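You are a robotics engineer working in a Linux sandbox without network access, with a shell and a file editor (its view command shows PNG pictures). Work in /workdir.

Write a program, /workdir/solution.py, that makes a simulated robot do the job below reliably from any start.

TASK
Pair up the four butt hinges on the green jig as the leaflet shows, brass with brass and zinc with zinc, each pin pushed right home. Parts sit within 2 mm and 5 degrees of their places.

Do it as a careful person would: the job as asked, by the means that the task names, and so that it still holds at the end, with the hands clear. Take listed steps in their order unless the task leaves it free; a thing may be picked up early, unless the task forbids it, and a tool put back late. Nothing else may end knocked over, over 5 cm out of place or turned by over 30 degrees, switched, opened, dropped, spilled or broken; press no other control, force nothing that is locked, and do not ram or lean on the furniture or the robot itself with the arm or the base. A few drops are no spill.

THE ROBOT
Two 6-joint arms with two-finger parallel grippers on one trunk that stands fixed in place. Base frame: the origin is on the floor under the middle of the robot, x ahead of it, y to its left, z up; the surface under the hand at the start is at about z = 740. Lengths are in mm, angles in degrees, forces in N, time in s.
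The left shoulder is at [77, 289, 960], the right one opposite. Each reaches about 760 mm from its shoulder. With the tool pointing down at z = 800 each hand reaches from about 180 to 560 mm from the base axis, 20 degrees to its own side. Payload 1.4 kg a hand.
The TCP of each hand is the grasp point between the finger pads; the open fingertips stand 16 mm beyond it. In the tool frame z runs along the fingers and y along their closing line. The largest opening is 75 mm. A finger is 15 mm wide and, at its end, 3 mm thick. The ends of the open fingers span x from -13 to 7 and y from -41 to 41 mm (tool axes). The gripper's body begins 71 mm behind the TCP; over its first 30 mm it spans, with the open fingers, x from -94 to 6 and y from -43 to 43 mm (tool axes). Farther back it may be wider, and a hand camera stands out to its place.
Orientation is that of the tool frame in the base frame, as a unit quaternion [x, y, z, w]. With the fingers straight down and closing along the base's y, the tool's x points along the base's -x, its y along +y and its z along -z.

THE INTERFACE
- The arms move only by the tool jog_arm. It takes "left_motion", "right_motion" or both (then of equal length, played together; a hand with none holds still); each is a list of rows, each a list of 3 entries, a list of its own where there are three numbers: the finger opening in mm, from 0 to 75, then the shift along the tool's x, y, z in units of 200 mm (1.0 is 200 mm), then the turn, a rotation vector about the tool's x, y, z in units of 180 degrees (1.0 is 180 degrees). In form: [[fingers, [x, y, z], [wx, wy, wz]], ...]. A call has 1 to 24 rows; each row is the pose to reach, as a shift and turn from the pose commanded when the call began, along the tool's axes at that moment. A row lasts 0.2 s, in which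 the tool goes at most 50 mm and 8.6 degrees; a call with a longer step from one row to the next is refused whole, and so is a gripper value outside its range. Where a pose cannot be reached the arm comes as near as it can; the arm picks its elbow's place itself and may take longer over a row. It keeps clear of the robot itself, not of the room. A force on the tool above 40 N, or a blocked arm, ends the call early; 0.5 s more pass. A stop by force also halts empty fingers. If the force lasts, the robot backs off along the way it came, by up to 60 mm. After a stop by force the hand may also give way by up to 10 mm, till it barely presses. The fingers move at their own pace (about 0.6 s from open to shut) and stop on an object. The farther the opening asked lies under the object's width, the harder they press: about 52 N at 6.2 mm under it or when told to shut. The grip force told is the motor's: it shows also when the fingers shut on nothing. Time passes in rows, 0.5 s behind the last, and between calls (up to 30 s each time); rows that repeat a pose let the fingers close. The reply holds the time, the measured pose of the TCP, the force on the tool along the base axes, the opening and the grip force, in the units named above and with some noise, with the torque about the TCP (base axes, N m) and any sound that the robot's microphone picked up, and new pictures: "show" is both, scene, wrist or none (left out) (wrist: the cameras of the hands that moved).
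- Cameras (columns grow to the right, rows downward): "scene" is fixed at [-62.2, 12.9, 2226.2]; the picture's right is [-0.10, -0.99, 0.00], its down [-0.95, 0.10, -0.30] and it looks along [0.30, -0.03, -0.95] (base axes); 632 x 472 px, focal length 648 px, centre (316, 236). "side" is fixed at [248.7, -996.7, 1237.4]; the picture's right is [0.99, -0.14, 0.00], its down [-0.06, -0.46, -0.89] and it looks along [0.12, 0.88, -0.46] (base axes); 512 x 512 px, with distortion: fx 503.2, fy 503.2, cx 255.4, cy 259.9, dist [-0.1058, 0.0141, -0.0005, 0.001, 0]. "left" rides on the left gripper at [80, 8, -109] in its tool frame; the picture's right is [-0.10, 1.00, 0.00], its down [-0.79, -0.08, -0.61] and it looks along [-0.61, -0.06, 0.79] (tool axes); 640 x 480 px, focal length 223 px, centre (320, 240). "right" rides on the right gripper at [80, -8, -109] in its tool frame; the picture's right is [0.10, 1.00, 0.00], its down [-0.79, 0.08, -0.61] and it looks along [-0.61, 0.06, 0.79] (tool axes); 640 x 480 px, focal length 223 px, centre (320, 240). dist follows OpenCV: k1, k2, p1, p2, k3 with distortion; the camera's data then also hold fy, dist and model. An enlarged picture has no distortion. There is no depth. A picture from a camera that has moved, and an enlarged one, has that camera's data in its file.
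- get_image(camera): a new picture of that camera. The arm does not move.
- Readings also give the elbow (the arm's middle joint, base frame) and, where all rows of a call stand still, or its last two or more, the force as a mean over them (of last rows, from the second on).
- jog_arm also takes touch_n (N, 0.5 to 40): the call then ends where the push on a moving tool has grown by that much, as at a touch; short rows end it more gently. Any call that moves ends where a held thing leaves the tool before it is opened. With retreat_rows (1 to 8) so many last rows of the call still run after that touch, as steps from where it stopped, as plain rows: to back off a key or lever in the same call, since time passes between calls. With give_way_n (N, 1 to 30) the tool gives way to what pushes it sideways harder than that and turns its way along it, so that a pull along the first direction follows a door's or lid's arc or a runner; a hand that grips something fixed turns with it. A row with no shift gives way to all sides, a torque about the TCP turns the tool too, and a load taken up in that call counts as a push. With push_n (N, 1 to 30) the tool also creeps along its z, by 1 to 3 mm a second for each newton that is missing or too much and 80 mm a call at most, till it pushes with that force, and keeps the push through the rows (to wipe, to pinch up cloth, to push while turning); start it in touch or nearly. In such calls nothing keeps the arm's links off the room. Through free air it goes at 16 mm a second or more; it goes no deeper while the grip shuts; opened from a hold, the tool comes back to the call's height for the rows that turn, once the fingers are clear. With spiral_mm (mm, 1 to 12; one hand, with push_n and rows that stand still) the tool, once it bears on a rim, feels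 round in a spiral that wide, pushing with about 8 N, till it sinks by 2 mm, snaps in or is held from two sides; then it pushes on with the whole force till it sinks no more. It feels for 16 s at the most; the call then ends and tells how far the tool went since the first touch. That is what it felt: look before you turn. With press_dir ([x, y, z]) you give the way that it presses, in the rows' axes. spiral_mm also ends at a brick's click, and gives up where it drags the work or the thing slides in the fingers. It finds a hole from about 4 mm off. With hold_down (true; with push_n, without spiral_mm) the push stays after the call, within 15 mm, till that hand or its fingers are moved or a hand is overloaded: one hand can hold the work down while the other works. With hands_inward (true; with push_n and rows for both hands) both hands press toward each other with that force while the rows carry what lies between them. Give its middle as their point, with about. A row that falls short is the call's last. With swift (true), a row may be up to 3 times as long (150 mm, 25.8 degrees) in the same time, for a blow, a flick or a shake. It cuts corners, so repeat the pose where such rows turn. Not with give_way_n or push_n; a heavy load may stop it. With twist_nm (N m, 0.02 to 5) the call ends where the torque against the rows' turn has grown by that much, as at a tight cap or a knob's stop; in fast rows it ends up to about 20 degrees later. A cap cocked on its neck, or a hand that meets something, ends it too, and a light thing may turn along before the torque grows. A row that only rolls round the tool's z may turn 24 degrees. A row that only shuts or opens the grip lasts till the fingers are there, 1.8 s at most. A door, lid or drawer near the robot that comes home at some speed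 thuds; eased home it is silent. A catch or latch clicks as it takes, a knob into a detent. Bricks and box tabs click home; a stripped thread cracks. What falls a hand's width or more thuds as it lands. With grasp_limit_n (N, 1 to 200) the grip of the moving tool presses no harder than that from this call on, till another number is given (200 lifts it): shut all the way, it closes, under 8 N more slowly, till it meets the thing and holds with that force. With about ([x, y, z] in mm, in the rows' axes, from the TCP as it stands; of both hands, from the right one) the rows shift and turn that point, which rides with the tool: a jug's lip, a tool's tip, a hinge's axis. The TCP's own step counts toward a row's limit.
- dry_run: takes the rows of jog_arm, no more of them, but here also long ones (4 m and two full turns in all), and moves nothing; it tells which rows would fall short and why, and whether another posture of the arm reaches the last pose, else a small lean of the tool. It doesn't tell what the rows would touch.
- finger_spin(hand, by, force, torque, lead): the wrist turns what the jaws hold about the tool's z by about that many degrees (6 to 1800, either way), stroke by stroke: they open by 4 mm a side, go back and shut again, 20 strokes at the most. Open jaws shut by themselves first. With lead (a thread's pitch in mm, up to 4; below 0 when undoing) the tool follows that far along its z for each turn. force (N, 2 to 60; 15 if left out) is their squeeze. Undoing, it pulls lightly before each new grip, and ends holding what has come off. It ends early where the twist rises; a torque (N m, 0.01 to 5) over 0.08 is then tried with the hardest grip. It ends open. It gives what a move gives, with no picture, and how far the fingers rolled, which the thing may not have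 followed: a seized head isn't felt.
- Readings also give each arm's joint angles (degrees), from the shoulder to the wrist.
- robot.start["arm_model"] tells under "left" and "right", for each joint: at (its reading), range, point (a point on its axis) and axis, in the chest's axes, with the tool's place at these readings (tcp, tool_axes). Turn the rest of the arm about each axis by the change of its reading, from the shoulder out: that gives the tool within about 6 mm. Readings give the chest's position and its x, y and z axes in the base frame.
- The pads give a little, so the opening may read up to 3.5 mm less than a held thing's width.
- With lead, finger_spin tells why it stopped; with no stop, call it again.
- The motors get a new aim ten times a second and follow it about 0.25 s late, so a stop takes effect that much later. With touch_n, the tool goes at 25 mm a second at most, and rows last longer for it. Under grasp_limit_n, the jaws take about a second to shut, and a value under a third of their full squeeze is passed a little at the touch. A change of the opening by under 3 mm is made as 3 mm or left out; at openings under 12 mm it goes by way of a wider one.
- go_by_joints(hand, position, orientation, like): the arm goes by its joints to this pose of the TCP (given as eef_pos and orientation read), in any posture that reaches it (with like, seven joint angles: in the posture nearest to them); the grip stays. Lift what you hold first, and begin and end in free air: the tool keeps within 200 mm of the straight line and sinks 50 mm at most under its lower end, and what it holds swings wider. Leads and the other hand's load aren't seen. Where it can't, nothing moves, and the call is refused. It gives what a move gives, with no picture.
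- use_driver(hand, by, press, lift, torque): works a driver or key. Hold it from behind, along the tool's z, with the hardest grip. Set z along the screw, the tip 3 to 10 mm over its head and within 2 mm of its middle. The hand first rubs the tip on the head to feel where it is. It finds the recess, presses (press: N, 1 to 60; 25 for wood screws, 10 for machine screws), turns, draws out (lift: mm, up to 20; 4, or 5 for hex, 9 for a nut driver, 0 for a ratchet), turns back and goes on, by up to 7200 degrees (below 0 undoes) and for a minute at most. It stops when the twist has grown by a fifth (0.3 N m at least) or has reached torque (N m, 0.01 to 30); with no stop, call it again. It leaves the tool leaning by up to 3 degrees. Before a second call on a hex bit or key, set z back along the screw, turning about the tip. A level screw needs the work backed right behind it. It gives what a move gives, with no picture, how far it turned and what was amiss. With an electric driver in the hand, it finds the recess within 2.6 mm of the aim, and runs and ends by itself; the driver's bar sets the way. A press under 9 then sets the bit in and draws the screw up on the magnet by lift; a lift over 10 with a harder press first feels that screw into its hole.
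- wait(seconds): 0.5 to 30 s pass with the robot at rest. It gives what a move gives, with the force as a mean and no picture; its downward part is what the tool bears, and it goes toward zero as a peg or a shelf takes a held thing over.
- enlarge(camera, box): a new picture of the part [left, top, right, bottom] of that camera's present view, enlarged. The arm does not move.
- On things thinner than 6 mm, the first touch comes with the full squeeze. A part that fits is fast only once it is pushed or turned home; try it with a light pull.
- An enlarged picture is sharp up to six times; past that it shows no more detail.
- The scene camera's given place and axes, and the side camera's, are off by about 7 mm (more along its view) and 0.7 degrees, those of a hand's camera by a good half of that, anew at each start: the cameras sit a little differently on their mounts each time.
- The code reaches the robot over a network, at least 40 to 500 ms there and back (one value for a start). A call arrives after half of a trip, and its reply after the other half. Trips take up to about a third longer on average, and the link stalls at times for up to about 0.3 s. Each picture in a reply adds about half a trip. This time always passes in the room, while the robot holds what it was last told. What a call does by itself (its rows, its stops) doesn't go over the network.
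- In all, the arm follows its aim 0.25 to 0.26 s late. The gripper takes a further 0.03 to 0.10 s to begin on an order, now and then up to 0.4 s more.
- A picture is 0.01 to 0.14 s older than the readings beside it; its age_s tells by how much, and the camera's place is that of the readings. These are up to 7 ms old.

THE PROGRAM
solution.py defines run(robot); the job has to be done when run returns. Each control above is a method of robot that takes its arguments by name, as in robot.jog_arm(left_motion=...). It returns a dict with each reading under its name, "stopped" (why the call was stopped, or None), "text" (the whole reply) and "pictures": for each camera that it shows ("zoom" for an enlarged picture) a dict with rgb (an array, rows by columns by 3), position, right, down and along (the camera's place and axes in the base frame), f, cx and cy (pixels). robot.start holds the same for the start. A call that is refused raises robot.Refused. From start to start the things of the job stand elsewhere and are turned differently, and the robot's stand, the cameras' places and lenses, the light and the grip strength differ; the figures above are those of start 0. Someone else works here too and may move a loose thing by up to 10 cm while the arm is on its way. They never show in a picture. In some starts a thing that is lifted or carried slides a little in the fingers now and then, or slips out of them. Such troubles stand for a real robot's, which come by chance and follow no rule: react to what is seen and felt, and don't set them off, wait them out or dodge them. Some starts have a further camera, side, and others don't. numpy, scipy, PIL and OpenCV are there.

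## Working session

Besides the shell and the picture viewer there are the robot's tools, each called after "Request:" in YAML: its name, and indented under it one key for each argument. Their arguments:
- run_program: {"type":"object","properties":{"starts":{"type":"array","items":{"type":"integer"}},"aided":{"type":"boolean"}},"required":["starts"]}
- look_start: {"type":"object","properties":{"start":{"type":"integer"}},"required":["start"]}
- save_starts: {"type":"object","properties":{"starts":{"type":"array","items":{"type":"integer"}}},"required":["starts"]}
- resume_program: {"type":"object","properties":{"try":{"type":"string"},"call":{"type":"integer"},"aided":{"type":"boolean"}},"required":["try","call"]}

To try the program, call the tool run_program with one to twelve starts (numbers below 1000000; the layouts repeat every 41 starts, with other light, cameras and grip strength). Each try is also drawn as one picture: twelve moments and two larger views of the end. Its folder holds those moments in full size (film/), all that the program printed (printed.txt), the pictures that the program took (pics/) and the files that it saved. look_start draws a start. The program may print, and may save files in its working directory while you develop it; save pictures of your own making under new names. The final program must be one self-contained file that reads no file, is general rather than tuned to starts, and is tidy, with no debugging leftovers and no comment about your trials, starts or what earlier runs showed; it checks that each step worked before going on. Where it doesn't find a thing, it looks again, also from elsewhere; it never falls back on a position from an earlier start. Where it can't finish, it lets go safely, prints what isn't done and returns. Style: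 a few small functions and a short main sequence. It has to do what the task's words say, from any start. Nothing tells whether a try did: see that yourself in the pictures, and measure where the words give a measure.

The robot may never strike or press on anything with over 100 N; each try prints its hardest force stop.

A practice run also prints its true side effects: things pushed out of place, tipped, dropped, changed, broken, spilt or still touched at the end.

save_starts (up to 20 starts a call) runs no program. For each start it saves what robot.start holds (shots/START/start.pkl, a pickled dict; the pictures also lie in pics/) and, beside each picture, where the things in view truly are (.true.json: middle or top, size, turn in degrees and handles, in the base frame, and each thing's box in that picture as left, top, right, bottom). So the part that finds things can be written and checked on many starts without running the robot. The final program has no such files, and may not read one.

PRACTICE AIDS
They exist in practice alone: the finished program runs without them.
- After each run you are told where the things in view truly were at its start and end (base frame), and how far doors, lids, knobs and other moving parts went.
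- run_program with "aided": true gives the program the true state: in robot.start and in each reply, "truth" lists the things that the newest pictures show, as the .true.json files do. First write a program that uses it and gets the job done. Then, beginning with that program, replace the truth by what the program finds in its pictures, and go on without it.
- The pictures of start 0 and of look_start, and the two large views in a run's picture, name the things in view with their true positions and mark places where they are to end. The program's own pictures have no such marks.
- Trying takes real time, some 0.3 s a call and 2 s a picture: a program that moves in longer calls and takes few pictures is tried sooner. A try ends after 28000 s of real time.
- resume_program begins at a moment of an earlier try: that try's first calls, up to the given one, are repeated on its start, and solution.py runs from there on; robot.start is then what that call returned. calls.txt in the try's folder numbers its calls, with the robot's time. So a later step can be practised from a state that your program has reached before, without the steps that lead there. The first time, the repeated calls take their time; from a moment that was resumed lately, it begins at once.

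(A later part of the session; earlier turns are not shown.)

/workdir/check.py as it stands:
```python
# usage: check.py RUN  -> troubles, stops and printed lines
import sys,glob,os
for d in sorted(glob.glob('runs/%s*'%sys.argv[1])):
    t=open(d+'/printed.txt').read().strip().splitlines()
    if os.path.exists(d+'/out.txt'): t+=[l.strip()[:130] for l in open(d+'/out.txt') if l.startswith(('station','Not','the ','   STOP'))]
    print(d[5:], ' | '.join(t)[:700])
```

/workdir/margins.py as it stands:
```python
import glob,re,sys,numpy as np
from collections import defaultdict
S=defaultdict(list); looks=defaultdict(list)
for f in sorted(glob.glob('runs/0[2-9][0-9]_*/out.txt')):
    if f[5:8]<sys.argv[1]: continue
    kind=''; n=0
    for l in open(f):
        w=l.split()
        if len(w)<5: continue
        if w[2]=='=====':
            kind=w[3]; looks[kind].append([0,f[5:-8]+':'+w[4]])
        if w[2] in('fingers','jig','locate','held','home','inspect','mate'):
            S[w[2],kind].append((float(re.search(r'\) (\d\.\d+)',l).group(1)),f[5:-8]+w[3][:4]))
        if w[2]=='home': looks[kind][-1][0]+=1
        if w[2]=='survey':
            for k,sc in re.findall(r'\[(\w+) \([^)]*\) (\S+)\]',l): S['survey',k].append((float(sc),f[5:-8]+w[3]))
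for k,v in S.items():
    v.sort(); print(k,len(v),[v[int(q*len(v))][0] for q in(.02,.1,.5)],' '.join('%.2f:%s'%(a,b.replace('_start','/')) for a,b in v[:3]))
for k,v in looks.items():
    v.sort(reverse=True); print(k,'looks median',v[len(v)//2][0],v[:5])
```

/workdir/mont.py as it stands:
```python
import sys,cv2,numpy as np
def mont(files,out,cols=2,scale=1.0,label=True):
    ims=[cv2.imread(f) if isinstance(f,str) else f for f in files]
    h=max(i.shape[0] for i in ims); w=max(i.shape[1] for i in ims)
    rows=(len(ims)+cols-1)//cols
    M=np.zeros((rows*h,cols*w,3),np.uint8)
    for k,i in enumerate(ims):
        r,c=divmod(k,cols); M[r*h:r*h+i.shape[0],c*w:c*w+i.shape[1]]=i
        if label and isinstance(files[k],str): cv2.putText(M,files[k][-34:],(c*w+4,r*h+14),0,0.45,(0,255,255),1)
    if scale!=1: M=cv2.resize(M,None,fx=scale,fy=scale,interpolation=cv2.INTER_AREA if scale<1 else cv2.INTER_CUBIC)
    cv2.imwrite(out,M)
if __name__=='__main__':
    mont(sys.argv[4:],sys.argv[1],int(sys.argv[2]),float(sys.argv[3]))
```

```bash
cd /workdir && cp final_solution.py keep/solution_036.py; python3 -c "print(2050%41)"
```

```text
0
```

Request:
run_program:
  starts: [1009,2050,2051,2052,2053,2054,2055,2056,2057,2058,2059,2060]
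  aided: false

```text
start 1009: the program ran to its end; ended at 884 s after 363 calls; force stops 0; side effects: none; picture: runs/036_start1009/film.png
truly, at the start (base frame, mm): brass two-knuckle leaf middle [352.0, 274.0, 747.0], turned -52.0 degrees; brass one-knuckle leaf middle [305.0, 164.0, 747.0], turned -156.0 degrees; brass hinge pin middle [527.0, 371.0, 766.0], turned -86.0 degrees; brass two-knuckle leaf middle [354.0, 462.0, 747.0], turned -134.0 degrees; brass one-knuckle leaf middle [259.0, 283.0, 747.0], turned -172.0 degrees; brass hinge pin middle [531.0, 321.0, 766.0], turned -86.0 degrees; zinc two-knuckle leaf middle [409.0, -247.0, 747.0], turned 173.0 degrees; zinc one-knuckle leaf middle [309.0, -234.0, 747.0], turned -121.0 degrees; zinc hinge pin middle [514.0, -225.0, 766.0], turned -94.0 degrees; zinc two-knuckle leaf middle [447.0, -371.0, 747.0], turned -77.0 degrees; zinc one-knuckle leaf middle [299.0, -439.0, 747.0], turned -164.0 degrees; zinc hinge pin middle [510.0, -275.0, 766.0], turned -94.0 degrees; zinc pin rest middle [517.0, -250.0, 753.0], turned -94.0 degrees; brass pin rest middle [534.0, 346.0, 753.0], turned -86.0 degrees; butt hinge leaflet middle [713.0, -41.0, 873.0], turned -96.0 degrees
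truly, at the end (base frame, mm): brass two-knuckle leaf middle [435.0, 228.0, 777.0], turned -90.0 degrees; brass one-knuckle leaf middle [435.0, 190.0, 777.0], turned -90.0 degrees; brass hinge pin middle [427.0, 103.0, 777.0], turned -89.0 degrees; brass two-knuckle leaf middle [435.0, 122.0, 777.0], turned -89.0 degrees; brass one-knuckle leaf middle [435.0, 84.0, 777.0], turned -90.0 degrees; brass hinge pin middle [427.0, 209.0, 777.0], turned -90.0 degrees; zinc two-knuckle leaf middle [435.0, 16.0, 777.0], turned -89.0 degrees; zinc one-knuckle leaf middle [435.0, -22.0, 777.0], turned -90.0 degrees; zinc hinge pin middle [427.0, -3.0, 777.0], turned -90.0 degrees; zinc two-knuckle leaf middle [435.0, -89.0, 777.0], turned -90.0 degrees; zinc one-knuckle leaf middle [435.0, -128.0, 777.0], turned -90.0 degrees; zinc hinge pin middle [427.0, -109.0, 777.0], turned -90.0 degrees

start 2050: the program ran to its end; ended at 756 s after 372 calls; force stops 0; side effects: none; picture: runs/036_start2050/film.png
truly, at the start (base frame, mm): brass two-knuckle leaf middle [309.0, 99.0, 747.0], turned -77.0 degrees; brass one-knuckle leaf middle [333.0, 202.0, 747.0], turned -99.0 degrees; brass hinge pin middle [502.0, 300.0, 766.0], turned -93.0 degrees; brass two-knuckle leaf middle [482.0, 393.0, 747.0], turned -71.0 degrees; brass one-knuckle leaf middle [376.0, 450.0, 747.0], turned -166.0 degrees; brass hinge pin middle [500.0, 250.0, 766.0], turned -93.0 degrees; zinc two-knuckle leaf middle [295.0, -211.0, 747.0], turned -99.0 degrees; zinc one-knuckle leaf middle [257.0, -340.0, 747.0], turned 61.0 degrees; zinc hinge pin middle [559.0, -346.0, 766.0], turned -82.0 degrees; zinc two-knuckle leaf middle [366.0, -398.0, 747.0], turned -161.0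 degrees; zinc one-knuckle leaf middle [352.0, -530.0, 747.0], turned -44.0 degrees; zinc hinge pin middle [565.0, -395.0, 766.0], turned -82.0 degrees; zinc pin rest middle [567.0, -370.0, 753.0], turned -82.0 degrees; brass pin rest middle [507.0, 275.0, 753.0], turned -93.0 degrees; butt hinge leaflet middle [704.0, 34.0, 873.0], turned -82.0 degrees
truly, at the end (base frame, mm): brass two-knuckle leaf middle [435.0, 128.0, 777.0], turned -89.0 degrees; brass one-knuckle leaf middle [435.0, 90.0, 777.0], turned -90.0 degrees; brass hinge pin middle [427.0, 3.0, 777.0], turned -89.0 degrees; brass two-knuckle leaf middle [435.0, 22.0, 777.0], turned -89.0 degrees; brass one-knuckle leaf middle [435.0, -16.0, 777.0], turned -90.0 degrees; brass hinge pin middle [427.0, 109.0, 777.0], turned -89.0 degrees; zinc two-knuckle leaf middle [435.0, -84.0, 777.0], turned -89.0 degrees; zinc one-knuckle leaf middle [435.0, -122.0, 777.0], turned -91.0 degrees; zinc hinge pin middle [427.0, -103.0, 777.0], turned -90.0 degrees; zinc two-knuckle leaf middle [435.0, -190.0, 777.0], turned -89.0 degrees; zinc one-knuckle leaf middle [435.0, -229.0, 777.0], turned -90.0 degrees; zinc hinge pin middle [427.0, -209.0, 777.0], turned -89.0 degrees

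start 2051: the program ran to its end; ended at 1153 s after 473 calls; force stops 0; side effects: none; picture: runs/036_start2051/film.png
truly, at the start (base frame, mm): brass two-knuckle leaf middle [327.0, 124.0, 747.0], turned -100.0 degrees; brass one-knuckle leaf middle [334.0, 300.0, 747.0], turned 114.0 degrees; brass hinge pin middle [557.0, 386.0, 766.0], turned -63.0 degrees; brass two-knuckle leaf middle [408.0, 469.0, 747.0], turned -79.0 degrees; brass one-knuckle leaf middle [293.0, 469.0, 747.0], turned 82.0 degrees; brass hinge pin middle [580.0, 342.0, 766.0], turned -63.0 degrees; zinc two-knuckle leaf middle [435.0, -255.0, 747.0], turned 166.0 degrees; zinc one-knuckle leaf middle [307.0, -151.0, 747.0], turned -71.0 degrees; zinc hinge pin middle [550.0, -271.0, 766.0], turned -91.0 degrees; zinc two-knuckle leaf middle [575.0, -417.0, 747.0], turned -86.0 degrees; zinc one-knuckle leaf middle [327.0, -367.0, 747.0], turned 26.0 degrees; zinc hinge pin middle [549.0, -321.0, 766.0], turned -91.0 degrees; zinc pin rest middle [555.0, -296.0, 753.0], turned -91.0 degrees; brass pin rest middle [573.0, 366.0, 753.0], turned -63.0 degrees
truly, at the end (base frame, mm): brass two-knuckle leaf middle [485.0, 228.0, 777.0], turned -90.0 degrees; brass one-knuckle leaf middle [485.0, 190.0, 777.0], turned -90.0 degrees; brass hinge pin middle [477.0, 103.0, 777.0], turned -90.0 degrees; brass two-knuckle leaf middle [485.0, 123.0, 777.0], turned -90.0 degrees; brass one-knuckle leaf middle [485.0, 84.0, 777.0], turned -90.0 degrees; brass hinge pin middle [477.0, 209.0, 777.0], turned -90.0 degrees; zinc two-knuckle leaf middle [485.0, 16.0, 777.0], turned -89.0 degrees; zinc one-knuckle leaf middle [485.0, -22.0, 777.0], turned -90.0 degrees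; zinc hinge pin middle [477.0, -109.0, 777.0], turned -90.0 degrees; zinc two-knuckle leaf middle [485.0, -90.0, 777.0], turned -89.0 degrees; zinc one-knuckle leaf middle [485.0, -129.0, 777.0], turned -90.0 degrees; zinc hinge pin middle [477.0, -3.0, 777.0], turned -90.0 degrees

start 2052: the program ran to its end; ended at 1080 s after 462 calls; force stops 0; side effects: none; picture: runs/036_start2052/film.png
truly, at the start (base frame, mm): brass two-knuckle leaf middle [479.0, 265.0, 747.0], turned -144.0 degrees; brass one-knuckle leaf middle [404.0, 161.0, 747.0], turned 6.0 degrees; brass hinge pin middle [712.0, 328.0, 766.0], turned -69.0 degrees; brass two-knuckle leaf middle [500.0, 373.0, 747.0], turned 43.0 degrees; brass one-knuckle leaf middle [373.0, 280.0, 747.0], turned -7.0 degrees; brass hinge pin middle [730.0, 281.0, 766.0], turned -69.0 degrees; zinc two-knuckle leaf middle [432.0, -307.0, 747.0], turned 110.0 degrees; zinc one-knuckle leaf middle [376.0, -96.0, 747.0], turned 114.0 degrees; zinc hinge pin middle [625.0, -313.0, 766.0], turned -104.0 degrees; zinc two-knuckle leaf middle [513.0, -476.0, 747.0], turned 7.0 degrees; zinc one-knuckle leaf middle [391.0, -410.0, 747.0], turned -175.0 degrees; zinc hinge pin middle [612.0, -361.0, 766.0], turned -104.0 degrees; zinc pin rest middle [624.0, -338.0, 753.0], turned -104.0 degrees
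truly, at the end (base frame, mm): brass two-knuckle leaf middle [535.0, 179.0, 777.0], turned -90.0 degrees; brass one-knuckle leaf middle [535.0, 140.0, 777.0], turned -90.0 degrees; brass hinge pin middle [527.0, 53.0, 777.0], turned -89.0 degrees; brass two-knuckle leaf middle [535.0, 73.0, 777.0], turned -89.0 degrees; brass one-knuckle leaf middle [535.0, 34.0, 777.0], turned -90.0 degrees; brass hinge pin middle [527.0, 159.0, 777.0], turned -89.0 degrees; zinc two-knuckle leaf middle [535.0, -33.0, 777.0], turned -90.0 degrees; zinc one-knuckle leaf middle [535.0, -72.0, 777.0], turned -90.0 degrees; zinc hinge pin middle [527.0, -53.0, 777.0], turned -90.0 degrees; zinc two-knuckle leaf middle [535.0, -139.0, 777.0], turned -89.0 degrees; zinc one-knuckle leaf middle [535.0, -178.0, 777.0], turned -90.0 degrees; zinc hinge pin middle [527.0, -159.0, 777.0], turned -90.0 degrees

start 2053: the program ran to its end; ended at 963 s after 414 calls; force stops 0; side effects: none; picture: runs/036_start2053/film.png
truly, at the start (base frame, mm): brass two-knuckle leaf middle [384.0, 165.0, 747.0], turned 134.0 degrees; brass one-knuckle leaf middle [269.0, 65.0, 747.0], turned 105.0 degrees; brass hinge pin middle [548.0, 252.0, 766.0], turned -59.0 degrees; brass two-knuckle leaf middle [411.0, 273.0, 747.0], turned -22.0 degrees; brass one-knuckle leaf middle [264.0, 271.0, 747.0], turned 39.0 degrees; brass hinge pin middle [574.0, 209.0, 766.0], turned -59.0 degrees; zinc two-knuckle leaf middle [386.0, -365.0, 747.0], turned 174.0 degrees; zinc one-knuckle leaf middle [306.0, -228.0, 747.0], turned -4.0 degrees; zinc hinge pin middle [541.0, -369.0, 766.0], turned -89.0 degrees; zinc two-knuckle leaf middle [457.0, -509.0, 747.0], turned -120.0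 degrees; zinc one-knuckle leaf middle [278.0, -385.0, 747.0], turned -54.0 degrees; zinc hinge pin middle [542.0, -419.0, 766.0], turned -89.0 degrees; zinc pin rest middle [547.0, -394.0, 753.0], turned -89.0 degrees; butt hinge leaflet middle [641.0, -104.0, 873.0], turned -80.0 degrees; brass pin rest middle [566.0, 233.0, 753.0], turned -59.0 degrees
truly, at the end (base frame, mm): brass two-knuckle leaf middle [435.0, 78.0, 777.0], turned -89.0 degrees; brass one-knuckle leaf middle [435.0, 40.0, 777.0], turned -90.0 degrees; brass hinge pin middle [427.0, -47.0, 777.0], turned -89.0 degrees; brass two-knuckle leaf middle [435.0, -27.0, 777.0], turned -90.0 degrees; brass one-knuckle leaf middle [435.0, -66.0, 777.0], turned -90.0 degrees; brass hinge pin middle [427.0, 59.0, 777.0], turned -90.0 degrees; zinc two-knuckle leaf middle [435.0, -134.0, 777.0], turned -89.0 degrees; zinc one-knuckle leaf middle [435.0, -172.0, 777.0], turned -90.0 degrees; zinc hinge pin middle [427.0, -153.0, 777.0], turned -89.0 degrees; zinc two-knuckle leaf middle [435.0, -240.0, 777.0], turned -89.0 degrees; zinc one-knuckle leaf middle [435.0, -278.0, 777.0], turned -90.0 degrees; zinc hinge pin middle [427.0, -259.0, 777.0], turned -90.0 degrees

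start 2054: the program ran to its end; ended at 1277 s after 480 calls; force stops 0; side effects: none; picture: runs/036_start2054/film.png
truly, at the start (base frame, mm): brass two-knuckle leaf middle [395.0, 223.0, 747.0], turned -92.0 degrees; brass one-knuckle leaf middle [352.0, 16.0, 747.0], turned -95.0 degrees; brass hinge pin middle [603.0, 294.0, 766.0], turned -100.0 degrees; brass two-knuckle leaf middle [469.0, 319.0, 747.0], turned 166.0 degrees; brass one-knuckle leaf middle [307.0, 323.0, 747.0], turned -84.0 degrees; brass hinge pin middle [594.0, 245.0, 766.0], turned -100.0 degrees; zinc two-knuckle leaf middle [355.0, -212.0, 747.0], turned -82.0 degrees; zinc one-knuckle leaf middle [401.0, -396.0, 747.0], turned -141.0 degrees; zinc hinge pin middle [590.0, -363.0, 766.0], turned -98.0 degrees; zinc two-knuckle leaf middle [506.0, -532.0, 747.0], turned 178.0 degrees; zinc one-knuckle leaf middle [356.0, -536.0, 747.0], turned -135.0 degrees; zinc hinge pin middle [583.0, -412.0, 766.0], turned -98.0 degrees; zinc pin rest middle [592.0, -388.0, 753.0], turned -98.0 degrees; brass pin rest middle [604.0, 268.0, 753.0], turned -100.0 degrees
truly, at the end (base frame, mm): brass two-knuckle leaf middle [485.0, 128.0, 777.0], turned -89.0 degrees; brass one-knuckle leaf middle [485.0, 90.0, 777.0], turned -90.0 degrees; brass hinge pin middle [477.0, 3.0, 777.0], turned -89.0 degrees; brass two-knuckle leaf middle [485.0, 22.0, 777.0], turned -89.0 degrees; brass one-knuckle leaf middle [485.0, -16.0, 777.0], turned -90.0 degrees; brass hinge pin middle [477.0, 109.0, 777.0], turned -89.0 degrees; zinc two-knuckle leaf middle [485.0, -83.0, 777.0], turned -90.0 degrees; zinc one-knuckle leaf middle [485.0, -123.0, 777.0], turned -90.0 degrees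; zinc hinge pin middle [559.0, -367.0, 766.0], turned -113.0 degrees; zinc two-knuckle leaf middle [485.0, -190.0, 777.0], turned -91.0 degrees; zinc one-knuckle leaf middle [485.0, -228.0, 777.0], turned -90.0 degrees; zinc hinge pin middle [538.0, -413.0, 766.0], turned -113.0 degrees

start 2055: the program ran to its end; ended at 910 s after 445 calls; force stops 0; side effects: none; picture: runs/036_start2055/film.png
truly, at the start (base frame, mm): brass two-knuckle leaf middle [525.0, 339.0, 747.0], turned 175.0 degrees; brass one-knuckle leaf middle [359.0, 164.0, 747.0], turned 102.0 degrees; brass hinge pin middle [657.0, 409.0, 766.0], turned -120.0 degrees; brass two-knuckle leaf middle [425.0, 366.0, 747.0], turned -92.0 degrees; brass one-knuckle leaf middle [419.0, 461.0, 747.0], turned 30.0 degrees; brass hinge pin middle [632.0, 365.0, 766.0], turned -120.0 degrees; zinc two-knuckle leaf middle [413.0, -215.0, 747.0], turned -103.0 degrees; zinc one-knuckle leaf middle [365.0, -62.0, 747.0], turned 72.0 degrees; zinc hinge pin middle [563.0, -267.0, 766.0], turned -108.0 degrees; zinc two-knuckle leaf middle [440.0, -327.0, 747.0], turned 86.0 degrees; zinc one-knuckle leaf middle [307.0, -328.0, 747.0], turned -84.0 degrees; zinc hinge pin middle [548.0, -315.0, 766.0], turned -108.0 degrees
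truly, at the end (base frame, mm): brass two-knuckle leaf middle [485.0, 229.0, 777.0], turned -90.0 degrees; brass one-knuckle leaf middle [485.0, 190.0, 777.0], turned -90.0 degrees; brass hinge pin middle [477.0, 103.0, 777.0], turned -89.0 degrees; brass two-knuckle leaf middle [485.0, 123.0, 777.0], turned -89.0 degrees; brass one-knuckle leaf middle [485.0, 84.0, 777.0], turned -90.0 degrees; brass hinge pin middle [477.0, 209.0, 777.0], turned -89.0 degrees; zinc two-knuckle leaf middle [485.0, 17.0, 777.0], turned -90.0 degrees; zinc one-knuckle leaf middle [485.0, -22.0, 777.0], turned -91.0 degrees; zinc hinge pin middle [477.0, -3.0, 777.0], turned -90.0 degrees; zinc two-knuckle leaf middle [485.0, -89.0, 777.0], turned -89.0 degrees; zinc one-knuckle leaf middle [485.0, -128.0, 777.0], turned -90.0 degrees; zinc hinge pin middle [477.0, -109.0, 777.0], turned -89.0 degrees

start 2056: the program ran to its end; ended at 922 s after 412 calls; force stops 0; side effects: none; picture: runs/036_start2056/film.png
truly, at the start (base frame, mm): brass two-knuckle leaf middle [385.0, 171.0, 747.0], turned -71.0 degrees; brass one-knuckle leaf middle [276.0, 45.0, 747.0], turned 112.0 degrees; brass hinge pin middle [525.0, 290.0, 766.0], turned -98.0 degrees; brass two-knuckle leaf middle [365.0, 328.0, 747.0], turned -174.0 degrees; brass one-knuckle leaf middle [285.0, 168.0, 747.0], turned -92.0 degrees; brass hinge pin middle [518.0, 240.0, 766.0], turned -98.0 degrees; zinc two-knuckle leaf middle [379.0, -421.0, 747.0], turned 71.0 degrees; zinc one-knuckle leaf middle [326.0, -168.0, 747.0], turned 6.0 degrees; zinc hinge pin middle [561.0, -347.0, 766.0], turned -92.0 degrees; zinc two-knuckle leaf middle [388.0, -552.0, 747.0], turned -3.0 degrees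; zinc one-knuckle leaf middle [281.0, -540.0, 747.0], turned -48.0 degrees; zinc hinge pin middle [559.0, -397.0, 766.0], turned -92.0 degrees; brass pin rest middle [527.0, 264.0, 753.0], turned -98.0 degrees; butt hinge leaflet middle [676.0, -73.0, 873.0], turned -76.0 degrees; zinc pin rest middle [566.0, -372.0, 753.0], turned -92.0 degrees
truly, at the end (base frame, mm): brass two-knuckle leaf middle [435.0, 78.0, 777.0], turned -89.0 degrees; brass one-knuckle leaf middle [435.0, 40.0, 777.0], turned -90.0 degrees; brass hinge pin middle [427.0, -47.0, 777.0], turned -90.0 degrees; brass two-knuckle leaf middle [435.0, -28.0, 777.0], turned -89.0 degrees; brass one-knuckle leaf middle [435.0, -66.0, 777.0], turned -90.0 degrees; brass hinge pin middle [427.0, 59.0, 777.0], turned -89.0 degrees; zinc two-knuckle leaf middle [435.0, -134.0, 777.0], turned -89.0 degrees; zinc one-knuckle leaf middle [435.0, -172.0, 777.0], turned -90.0 degrees; zinc hinge pin middle [427.0, -153.0, 777.0], turned -90.0 degrees; zinc two-knuckle leaf middle [435.0, -240.0, 777.0], turned -90.0 degrees; zinc one-knuckle leaf middle [435.0, -279.0, 777.0], turned -90.0 degrees; zinc hinge pin middle [427.0, -259.0, 777.0], turned -90.0 degrees

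start 2057: the program ran to its end; ended at 924 s after 388 calls; force stops 0; side effects: none; picture: runs/036_start2057/film.png
truly, at the start (base frame, mm): brass two-knuckle leaf middle [442.0, 296.0, 747.0], turned 23.0 degrees; brass one-knuckle leaf middle [339.0, 251.0, 747.0], turned -133.0 degrees; brass hinge pin middle [567.0, 384.0, 766.0], turned -61.0 degrees; brass two-knuckle leaf middle [444.0, 509.0, 747.0], turned 161.0 degrees; brass one-knuckle leaf middle [340.0, 396.0, 747.0], turned -96.0 degrees; brass hinge pin middle [591.0, 341.0, 766.0], turned -61.0 degrees; zinc two-knuckle leaf middle [412.0, -77.0, 747.0], turned -86.0 degrees; zinc one-knuckle leaf middle [410.0, -202.0, 747.0], turned 94.0 degrees; zinc hinge pin middle [619.0, -293.0, 766.0], turned -85.0 degrees; zinc two-knuckle leaf middle [489.0, -313.0, 747.0], turned -161.0 degrees; zinc one-knuckle leaf middle [372.0, -291.0, 747.0], turned -78.0 degrees; zinc hinge pin middle [624.0, -343.0, 766.0], turned -85.0 degrees; brass pin rest middle [584.0, 365.0, 753.0], turned -61.0 degrees; zinc pin rest middle [627.0, -317.0, 753.0], turned -85.0 degrees
truly, at the end (base frame, mm): brass two-knuckle leaf middle [535.0, 229.0, 777.0], turned -89.0 degrees; brass one-knuckle leaf middle [535.0, 190.0, 777.0], turned -90.0 degrees; brass hinge pin middle [527.0, 103.0, 777.0], turned -90.0 degrees; brass two-knuckle leaf middle [535.0, 123.0, 777.0], turned -89.0 degrees; brass one-knuckle leaf middle [535.0, 84.0, 777.0], turned -90.0 degrees; brass hinge pin middle [527.0, 209.0, 777.0], turned -89.0 degrees; zinc two-knuckle leaf middle [535.0, 17.0, 777.0], turned -89.0 degrees; zinc one-knuckle leaf middle [535.0, -22.0, 777.0], turned -91.0 degrees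; zinc hinge pin middle [527.0, -3.0, 777.0], turned -90.0 degrees; zinc two-knuckle leaf middle [535.0, -89.0, 777.0], turned -89.0 degrees; zinc one-knuckle leaf middle [535.0, -128.0, 777.0], turned -90.0 degrees; zinc hinge pin middle [527.0, -109.0, 777.0], turned -89.0 degrees

start 2058: the program ran to its end; ended at 896 s after 400 calls; force stops 0; side effects: none; picture: runs/036_start2058/film.png
truly, at the start (base frame, mm): brass two-knuckle leaf middle [318.0, 194.0, 747.0], turned 97.0 degrees; brass one-knuckle leaf middle [285.0, 329.0, 747.0], turned -153.0 degrees; brass hinge pin middle [515.0, 454.0, 766.0], turned -100.0 degrees; brass two-knuckle leaf middle [405.0, 479.0, 747.0], turned -64.0 degrees; brass one-knuckle leaf middle [278.0, 509.0, 747.0], turned 135.0 degrees; brass hinge pin middle [506.0, 405.0, 766.0], turned -100.0 degrees; zinc two-knuckle leaf middle [361.0, -174.0, 747.0], turned -102.0 degrees; zinc one-knuckle leaf middle [303.0, -19.0, 747.0], turned 96.0 degrees; zinc hinge pin middle [578.0, -200.0, 766.0], turned -122.0 degrees; zinc two-knuckle leaf middle [362.0, -290.0, 747.0], turned -106.0 degrees; zinc one-knuckle leaf middle [268.0, -278.0, 747.0], turned -174.0 degrees; zinc hinge pin middle [551.0, -242.0, 766.0], turned -122.0 degrees; zinc pin rest middle [569.0, -224.0, 753.0], turned -122.0 degrees; butt hinge leaflet middle [618.0, 121.0, 873.0], turned -89.0 degrees; brass pin rest middle [516.0, 429.0, 753.0], turned -100.0 degrees
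truly, at the end (base frame, mm): brass two-knuckle leaf middle [435.0, 279.0, 777.0], turned -90.0 degrees; brass one-knuckle leaf middle [435.0, 240.0, 777.0], turned -90.0 degrees; brass hinge pin middle [427.0, 153.0, 777.0], turned -89.0 degrees; brass two-knuckle leaf middle [435.0, 173.0, 777.0], turned -89.0 degrees; brass one-knuckle leaf middle [435.0, 134.0, 777.0], turned -90.0 degrees; brass hinge pin middle [427.0, 259.0, 777.0], turned -89.0 degrees; zinc two-knuckle leaf middle [435.0, 67.0, 777.0], turned -89.0 degrees; zinc one-knuckle leaf middle [435.0, 28.0, 777.0], turned -90.0 degrees; zinc hinge pin middle [427.0, 47.0, 777.0], turned -89.0 degrees; zinc two-knuckle leaf middle [435.0, -39.0, 777.0], turned -89.0 degrees; zinc one-knuckle leaf middle [435.0, -78.0, 777.0], turned -90.0 degrees; zinc hinge pin middle [427.0, -59.0, 777.0], turned -89.0 degrees; brass pin rest middle [515.0, 427.0, 753.0], turned -99.0 degrees

start 2059: the program ran to its end; ended at 953 s after 410 calls; force stops 0; side effects: none; picture: runs/036_start2059/film.png
truly, at the start (base frame, mm): brass two-knuckle leaf middle [502.0, 270.0, 747.0], turned -96.0 degrees; brass one-knuckle leaf middle [406.0, 56.0, 747.0], turned 159.0 degrees; brass hinge pin middle [628.0, 338.0, 766.0], turned -74.0 degrees; brass two-knuckle leaf middle [522.0, 366.0, 747.0], turned 89.0 degrees; brass one-knuckle leaf middle [366.0, 380.0, 747.0], turned -122.0 degrees; brass hinge pin middle [642.0, 290.0, 766.0], turned -74.0 degrees; zinc two-knuckle leaf middle [513.0, -340.0, 747.0], turned -109.0 degrees; zinc one-knuckle leaf middle [379.0, -275.0, 747.0], turned -130.0 degrees; zinc hinge pin middle [656.0, -352.0, 766.0], turned -110.0 degrees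; zinc two-knuckle leaf middle [492.0, -439.0, 747.0], turned 23.0 degrees; zinc one-knuckle leaf middle [389.0, -476.0, 747.0], turned -100.0 degrees; zinc hinge pin middle [639.0, -399.0, 766.0], turned -110.0 degrees; brass pin rest middle [641.0, 315.0, 753.0], turned -74.0 degrees
truly, at the end (base frame, mm): brass two-knuckle leaf middle [535.0, 129.0, 777.0], turned -89.0 degrees; brass one-knuckle leaf middle [535.0, 90.0, 777.0], turned -90.0 degrees; brass hinge pin middle [527.0, 3.0, 777.0], turned -89.0 degrees; brass two-knuckle leaf middle [535.0, 23.0, 777.0], turned -89.0 degrees; brass one-knuckle leaf middle [535.0, -16.0, 777.0], turned -90.0 degrees; brass hinge pin middle [527.0, 109.0, 777.0], turned -89.0 degrees; zinc two-knuckle leaf middle [535.0, -83.0, 777.0], turned -89.0 degrees; zinc one-knuckle leaf middle [535.0, -122.0, 777.0], turned -90.0 degrees; zinc hinge pin middle [527.0, -103.0, 777.0], turned -90.0 degrees; zinc two-knuckle leaf middle [535.0, -189.0, 777.0], turned -89.0 degrees; zinc one-knuckle leaf middle [535.0, -228.0, 777.0], turned -90.0 degrees; zinc hinge pin middle [527.0, -209.0, 777.0], turned -89.0 degrees

start 2060: the program ran to its end; ended at 1008 s after 454 calls; force stops 0; side effects: none; picture: runs/036_start2060/film.png
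truly, at the start (base frame, mm): brass two-knuckle leaf middle [388.0, 372.0, 747.0], turned 173.0 degrees; brass one-knuckle leaf middle [321.0, 211.0, 747.0], turned -111.0 degrees; brass hinge pin middle [505.0, 378.0, 766.0], turned -83.0 degrees; brass two-knuckle leaf middle [387.0, 473.0, 747.0], turned 99.0 degrees; brass one-knuckle leaf middle [295.0, 364.0, 747.0], turned 177.0 degrees; brass hinge pin middle [511.0, 328.0, 766.0], turned -83.0 degrees; zinc two-knuckle leaf middle [309.0, -129.0, 747.0], turned 108.0 degrees; zinc one-knuckle leaf middle [360.0, -224.0, 747.0], turned -115.0 degrees; zinc hinge pin middle [524.0, -220.0, 766.0], turned -79.0 degrees; zinc two-knuckle leaf middle [374.0, -321.0, 747.0], turned -81.0 degrees; zinc one-knuckle leaf middle [325.0, -415.0, 747.0], turned 115.0 degrees; zinc hinge pin middle [533.0, -269.0, 766.0], turned -79.0 degrees; brass pin rest middle [513.0, 354.0, 753.0], turned -83.0 degrees; zinc pin rest middle [534.0, -243.0, 753.0], turned -79.0 degrees; butt hinge leaflet middle [723.0, 181.0, 873.0], turned -75.0 degrees
truly, at the end (base frame, mm): brass two-knuckle leaf middle [435.0, 229.0, 777.0], turned -89.0 degrees; brass one-knuckle leaf middle [435.0, 190.0, 777.0], turned -90.0 degrees; brass hinge pin middle [427.0, 103.0, 777.0], turned -89.0 degrees; brass two-knuckle leaf middle [435.0, 123.0, 777.0], turned -90.0 degrees; brass one-knuckle leaf middle [435.0, 84.0, 777.0], turned -90.0 degrees; brass hinge pin middle [427.0, 209.0, 777.0], turned -90.0 degrees; zinc two-knuckle leaf middle [435.0, 17.0, 777.0], turned -89.0 degrees; zinc one-knuckle leaf middle [435.0, -22.0, 777.0], turned -90.0 degrees; zinc hinge pin middle [427.0, -3.0, 777.0], turned -89.0 degrees; zinc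 two-knuckle leaf middle [435.0, -89.0, 777.0], turned -89.0 degrees; zinc one-knuckle leaf middle [435.0, -128.0, 777.0], turned -90.0 degrees; zinc hinge pin middle [427.0, -109.0, 777.0], turned -90.0 degrees
```

```bash
cd /workdir; ls; python3 check.py 036; cat part.sh v.sh; wc -l parts/* final_solution.py
```

```text
__pycache__
an.py
build.sh
c1.py
c2.py
c3.py
c4.py
calib_cases.pkl
check.py
core.py
dbg.py
desc.py
dev.py
ed.py
final.py
final_solution.py
fitcal.py
keep
lint.py
m.png
m2.png
margins.py
mc.pkl
mont.py
part.sh
parts
pics
runs
seq.py
shots
slides.py
solution.py
start0
stress.py
stub.py
summ.py
t1.py
t2.py
t3.py
t4.py
v.sh
z.py
z10.py
z11.py
z12.py
z13.py
z14.py
z15.py
z16.py
z17.py
z18.py
z2.py
z3.py
z30.py
z31.py
z32.py
z33.py
z34.py
z35.py
z36.py
z37.py
z4.py
z40.py
z41.py
z42.py
z43.py
z44.py
z45.py
z46.py
z47.py
z5.py
z6.py
z7.py
z8.py
z9.py
036_start1009 
036_start2050 
036_start2051 station 1, brass two-knuckle leaf: it is not where it was | station 4, zinc pin: it is not where it was | station 4, zinc pin: there is no way to grasp it | station 4, zinc pin: there is no way to grasp it | station 4, zinc pin: there is no way to grasp it | station 4, zinc pin: there is no way to grasp it | station 4, zinc pin: it is not where it was
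036_start2052 STOP stopped in row 6 (right hand): the held thing left the tool; the commanded pose is now the measured one | station 4, zinc two-knuckle leaf: it is not in the fingers | station 1, brass pin: it is not where it was
036_start2053 
036_start2054 station 3, zinc pin: it is not where it was | station 3, zinc pin: it is not where it was | station 3, zinc pin: there is no way to grasp it | station 3, zinc pin: there is no way to grasp it | station 3, zinc pin: there is no way to grasp it | station 3, zinc pin: there is no way to grasp it | station 3, zinc pin: it is not where it was | station 3, zinc pin: it is not where it was | station 3, zinc pin: it is not where it was | station 3, zinc pin: it is not where it was | station 3, zinc pin: there is no way to grasp it | station 3, zinc pin: it is not where it was | station 4, zinc pin: it is not where it was | station 4, zinc pin: there is no way to grasp it | station 4, zinc pin: there
036_start2055 
036_start2056 
036_start2057 
036_start2058 
036_start2059 
036_start2060 
# part.sh RUNDIR kind n
awk -v k="$2" -v n="$3" '$3=="====="{on=($4==k&&$5==n)} on' runs/$1/out.txt | cut -c1-${4:-150}
#!/bin/sh
# v.sh rundir cols scale n1 n2 ...
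d=$1; c=$2; s=$3; shift 3; f=""; for n in "$@"; do f="$f $(printf 'v%03d.jpg' $n)"; done
cd /workdir/runs/$d* && python3 /workdir/mont.py /workdir/m.png $c $s $f
   245 parts/a_geometry.py
   186 parts/b_vision.py
   181 parts/c_arm.py
   197 parts/d_bench.py
   346 parts/e_job.py
  1138 final_solution.py
  2293 total
```

```bash
cd /workdir; ls -d */ | head -50
```

```text
__pycache__/
keep/
parts/
pics/
runs/
shots/
start0/
```

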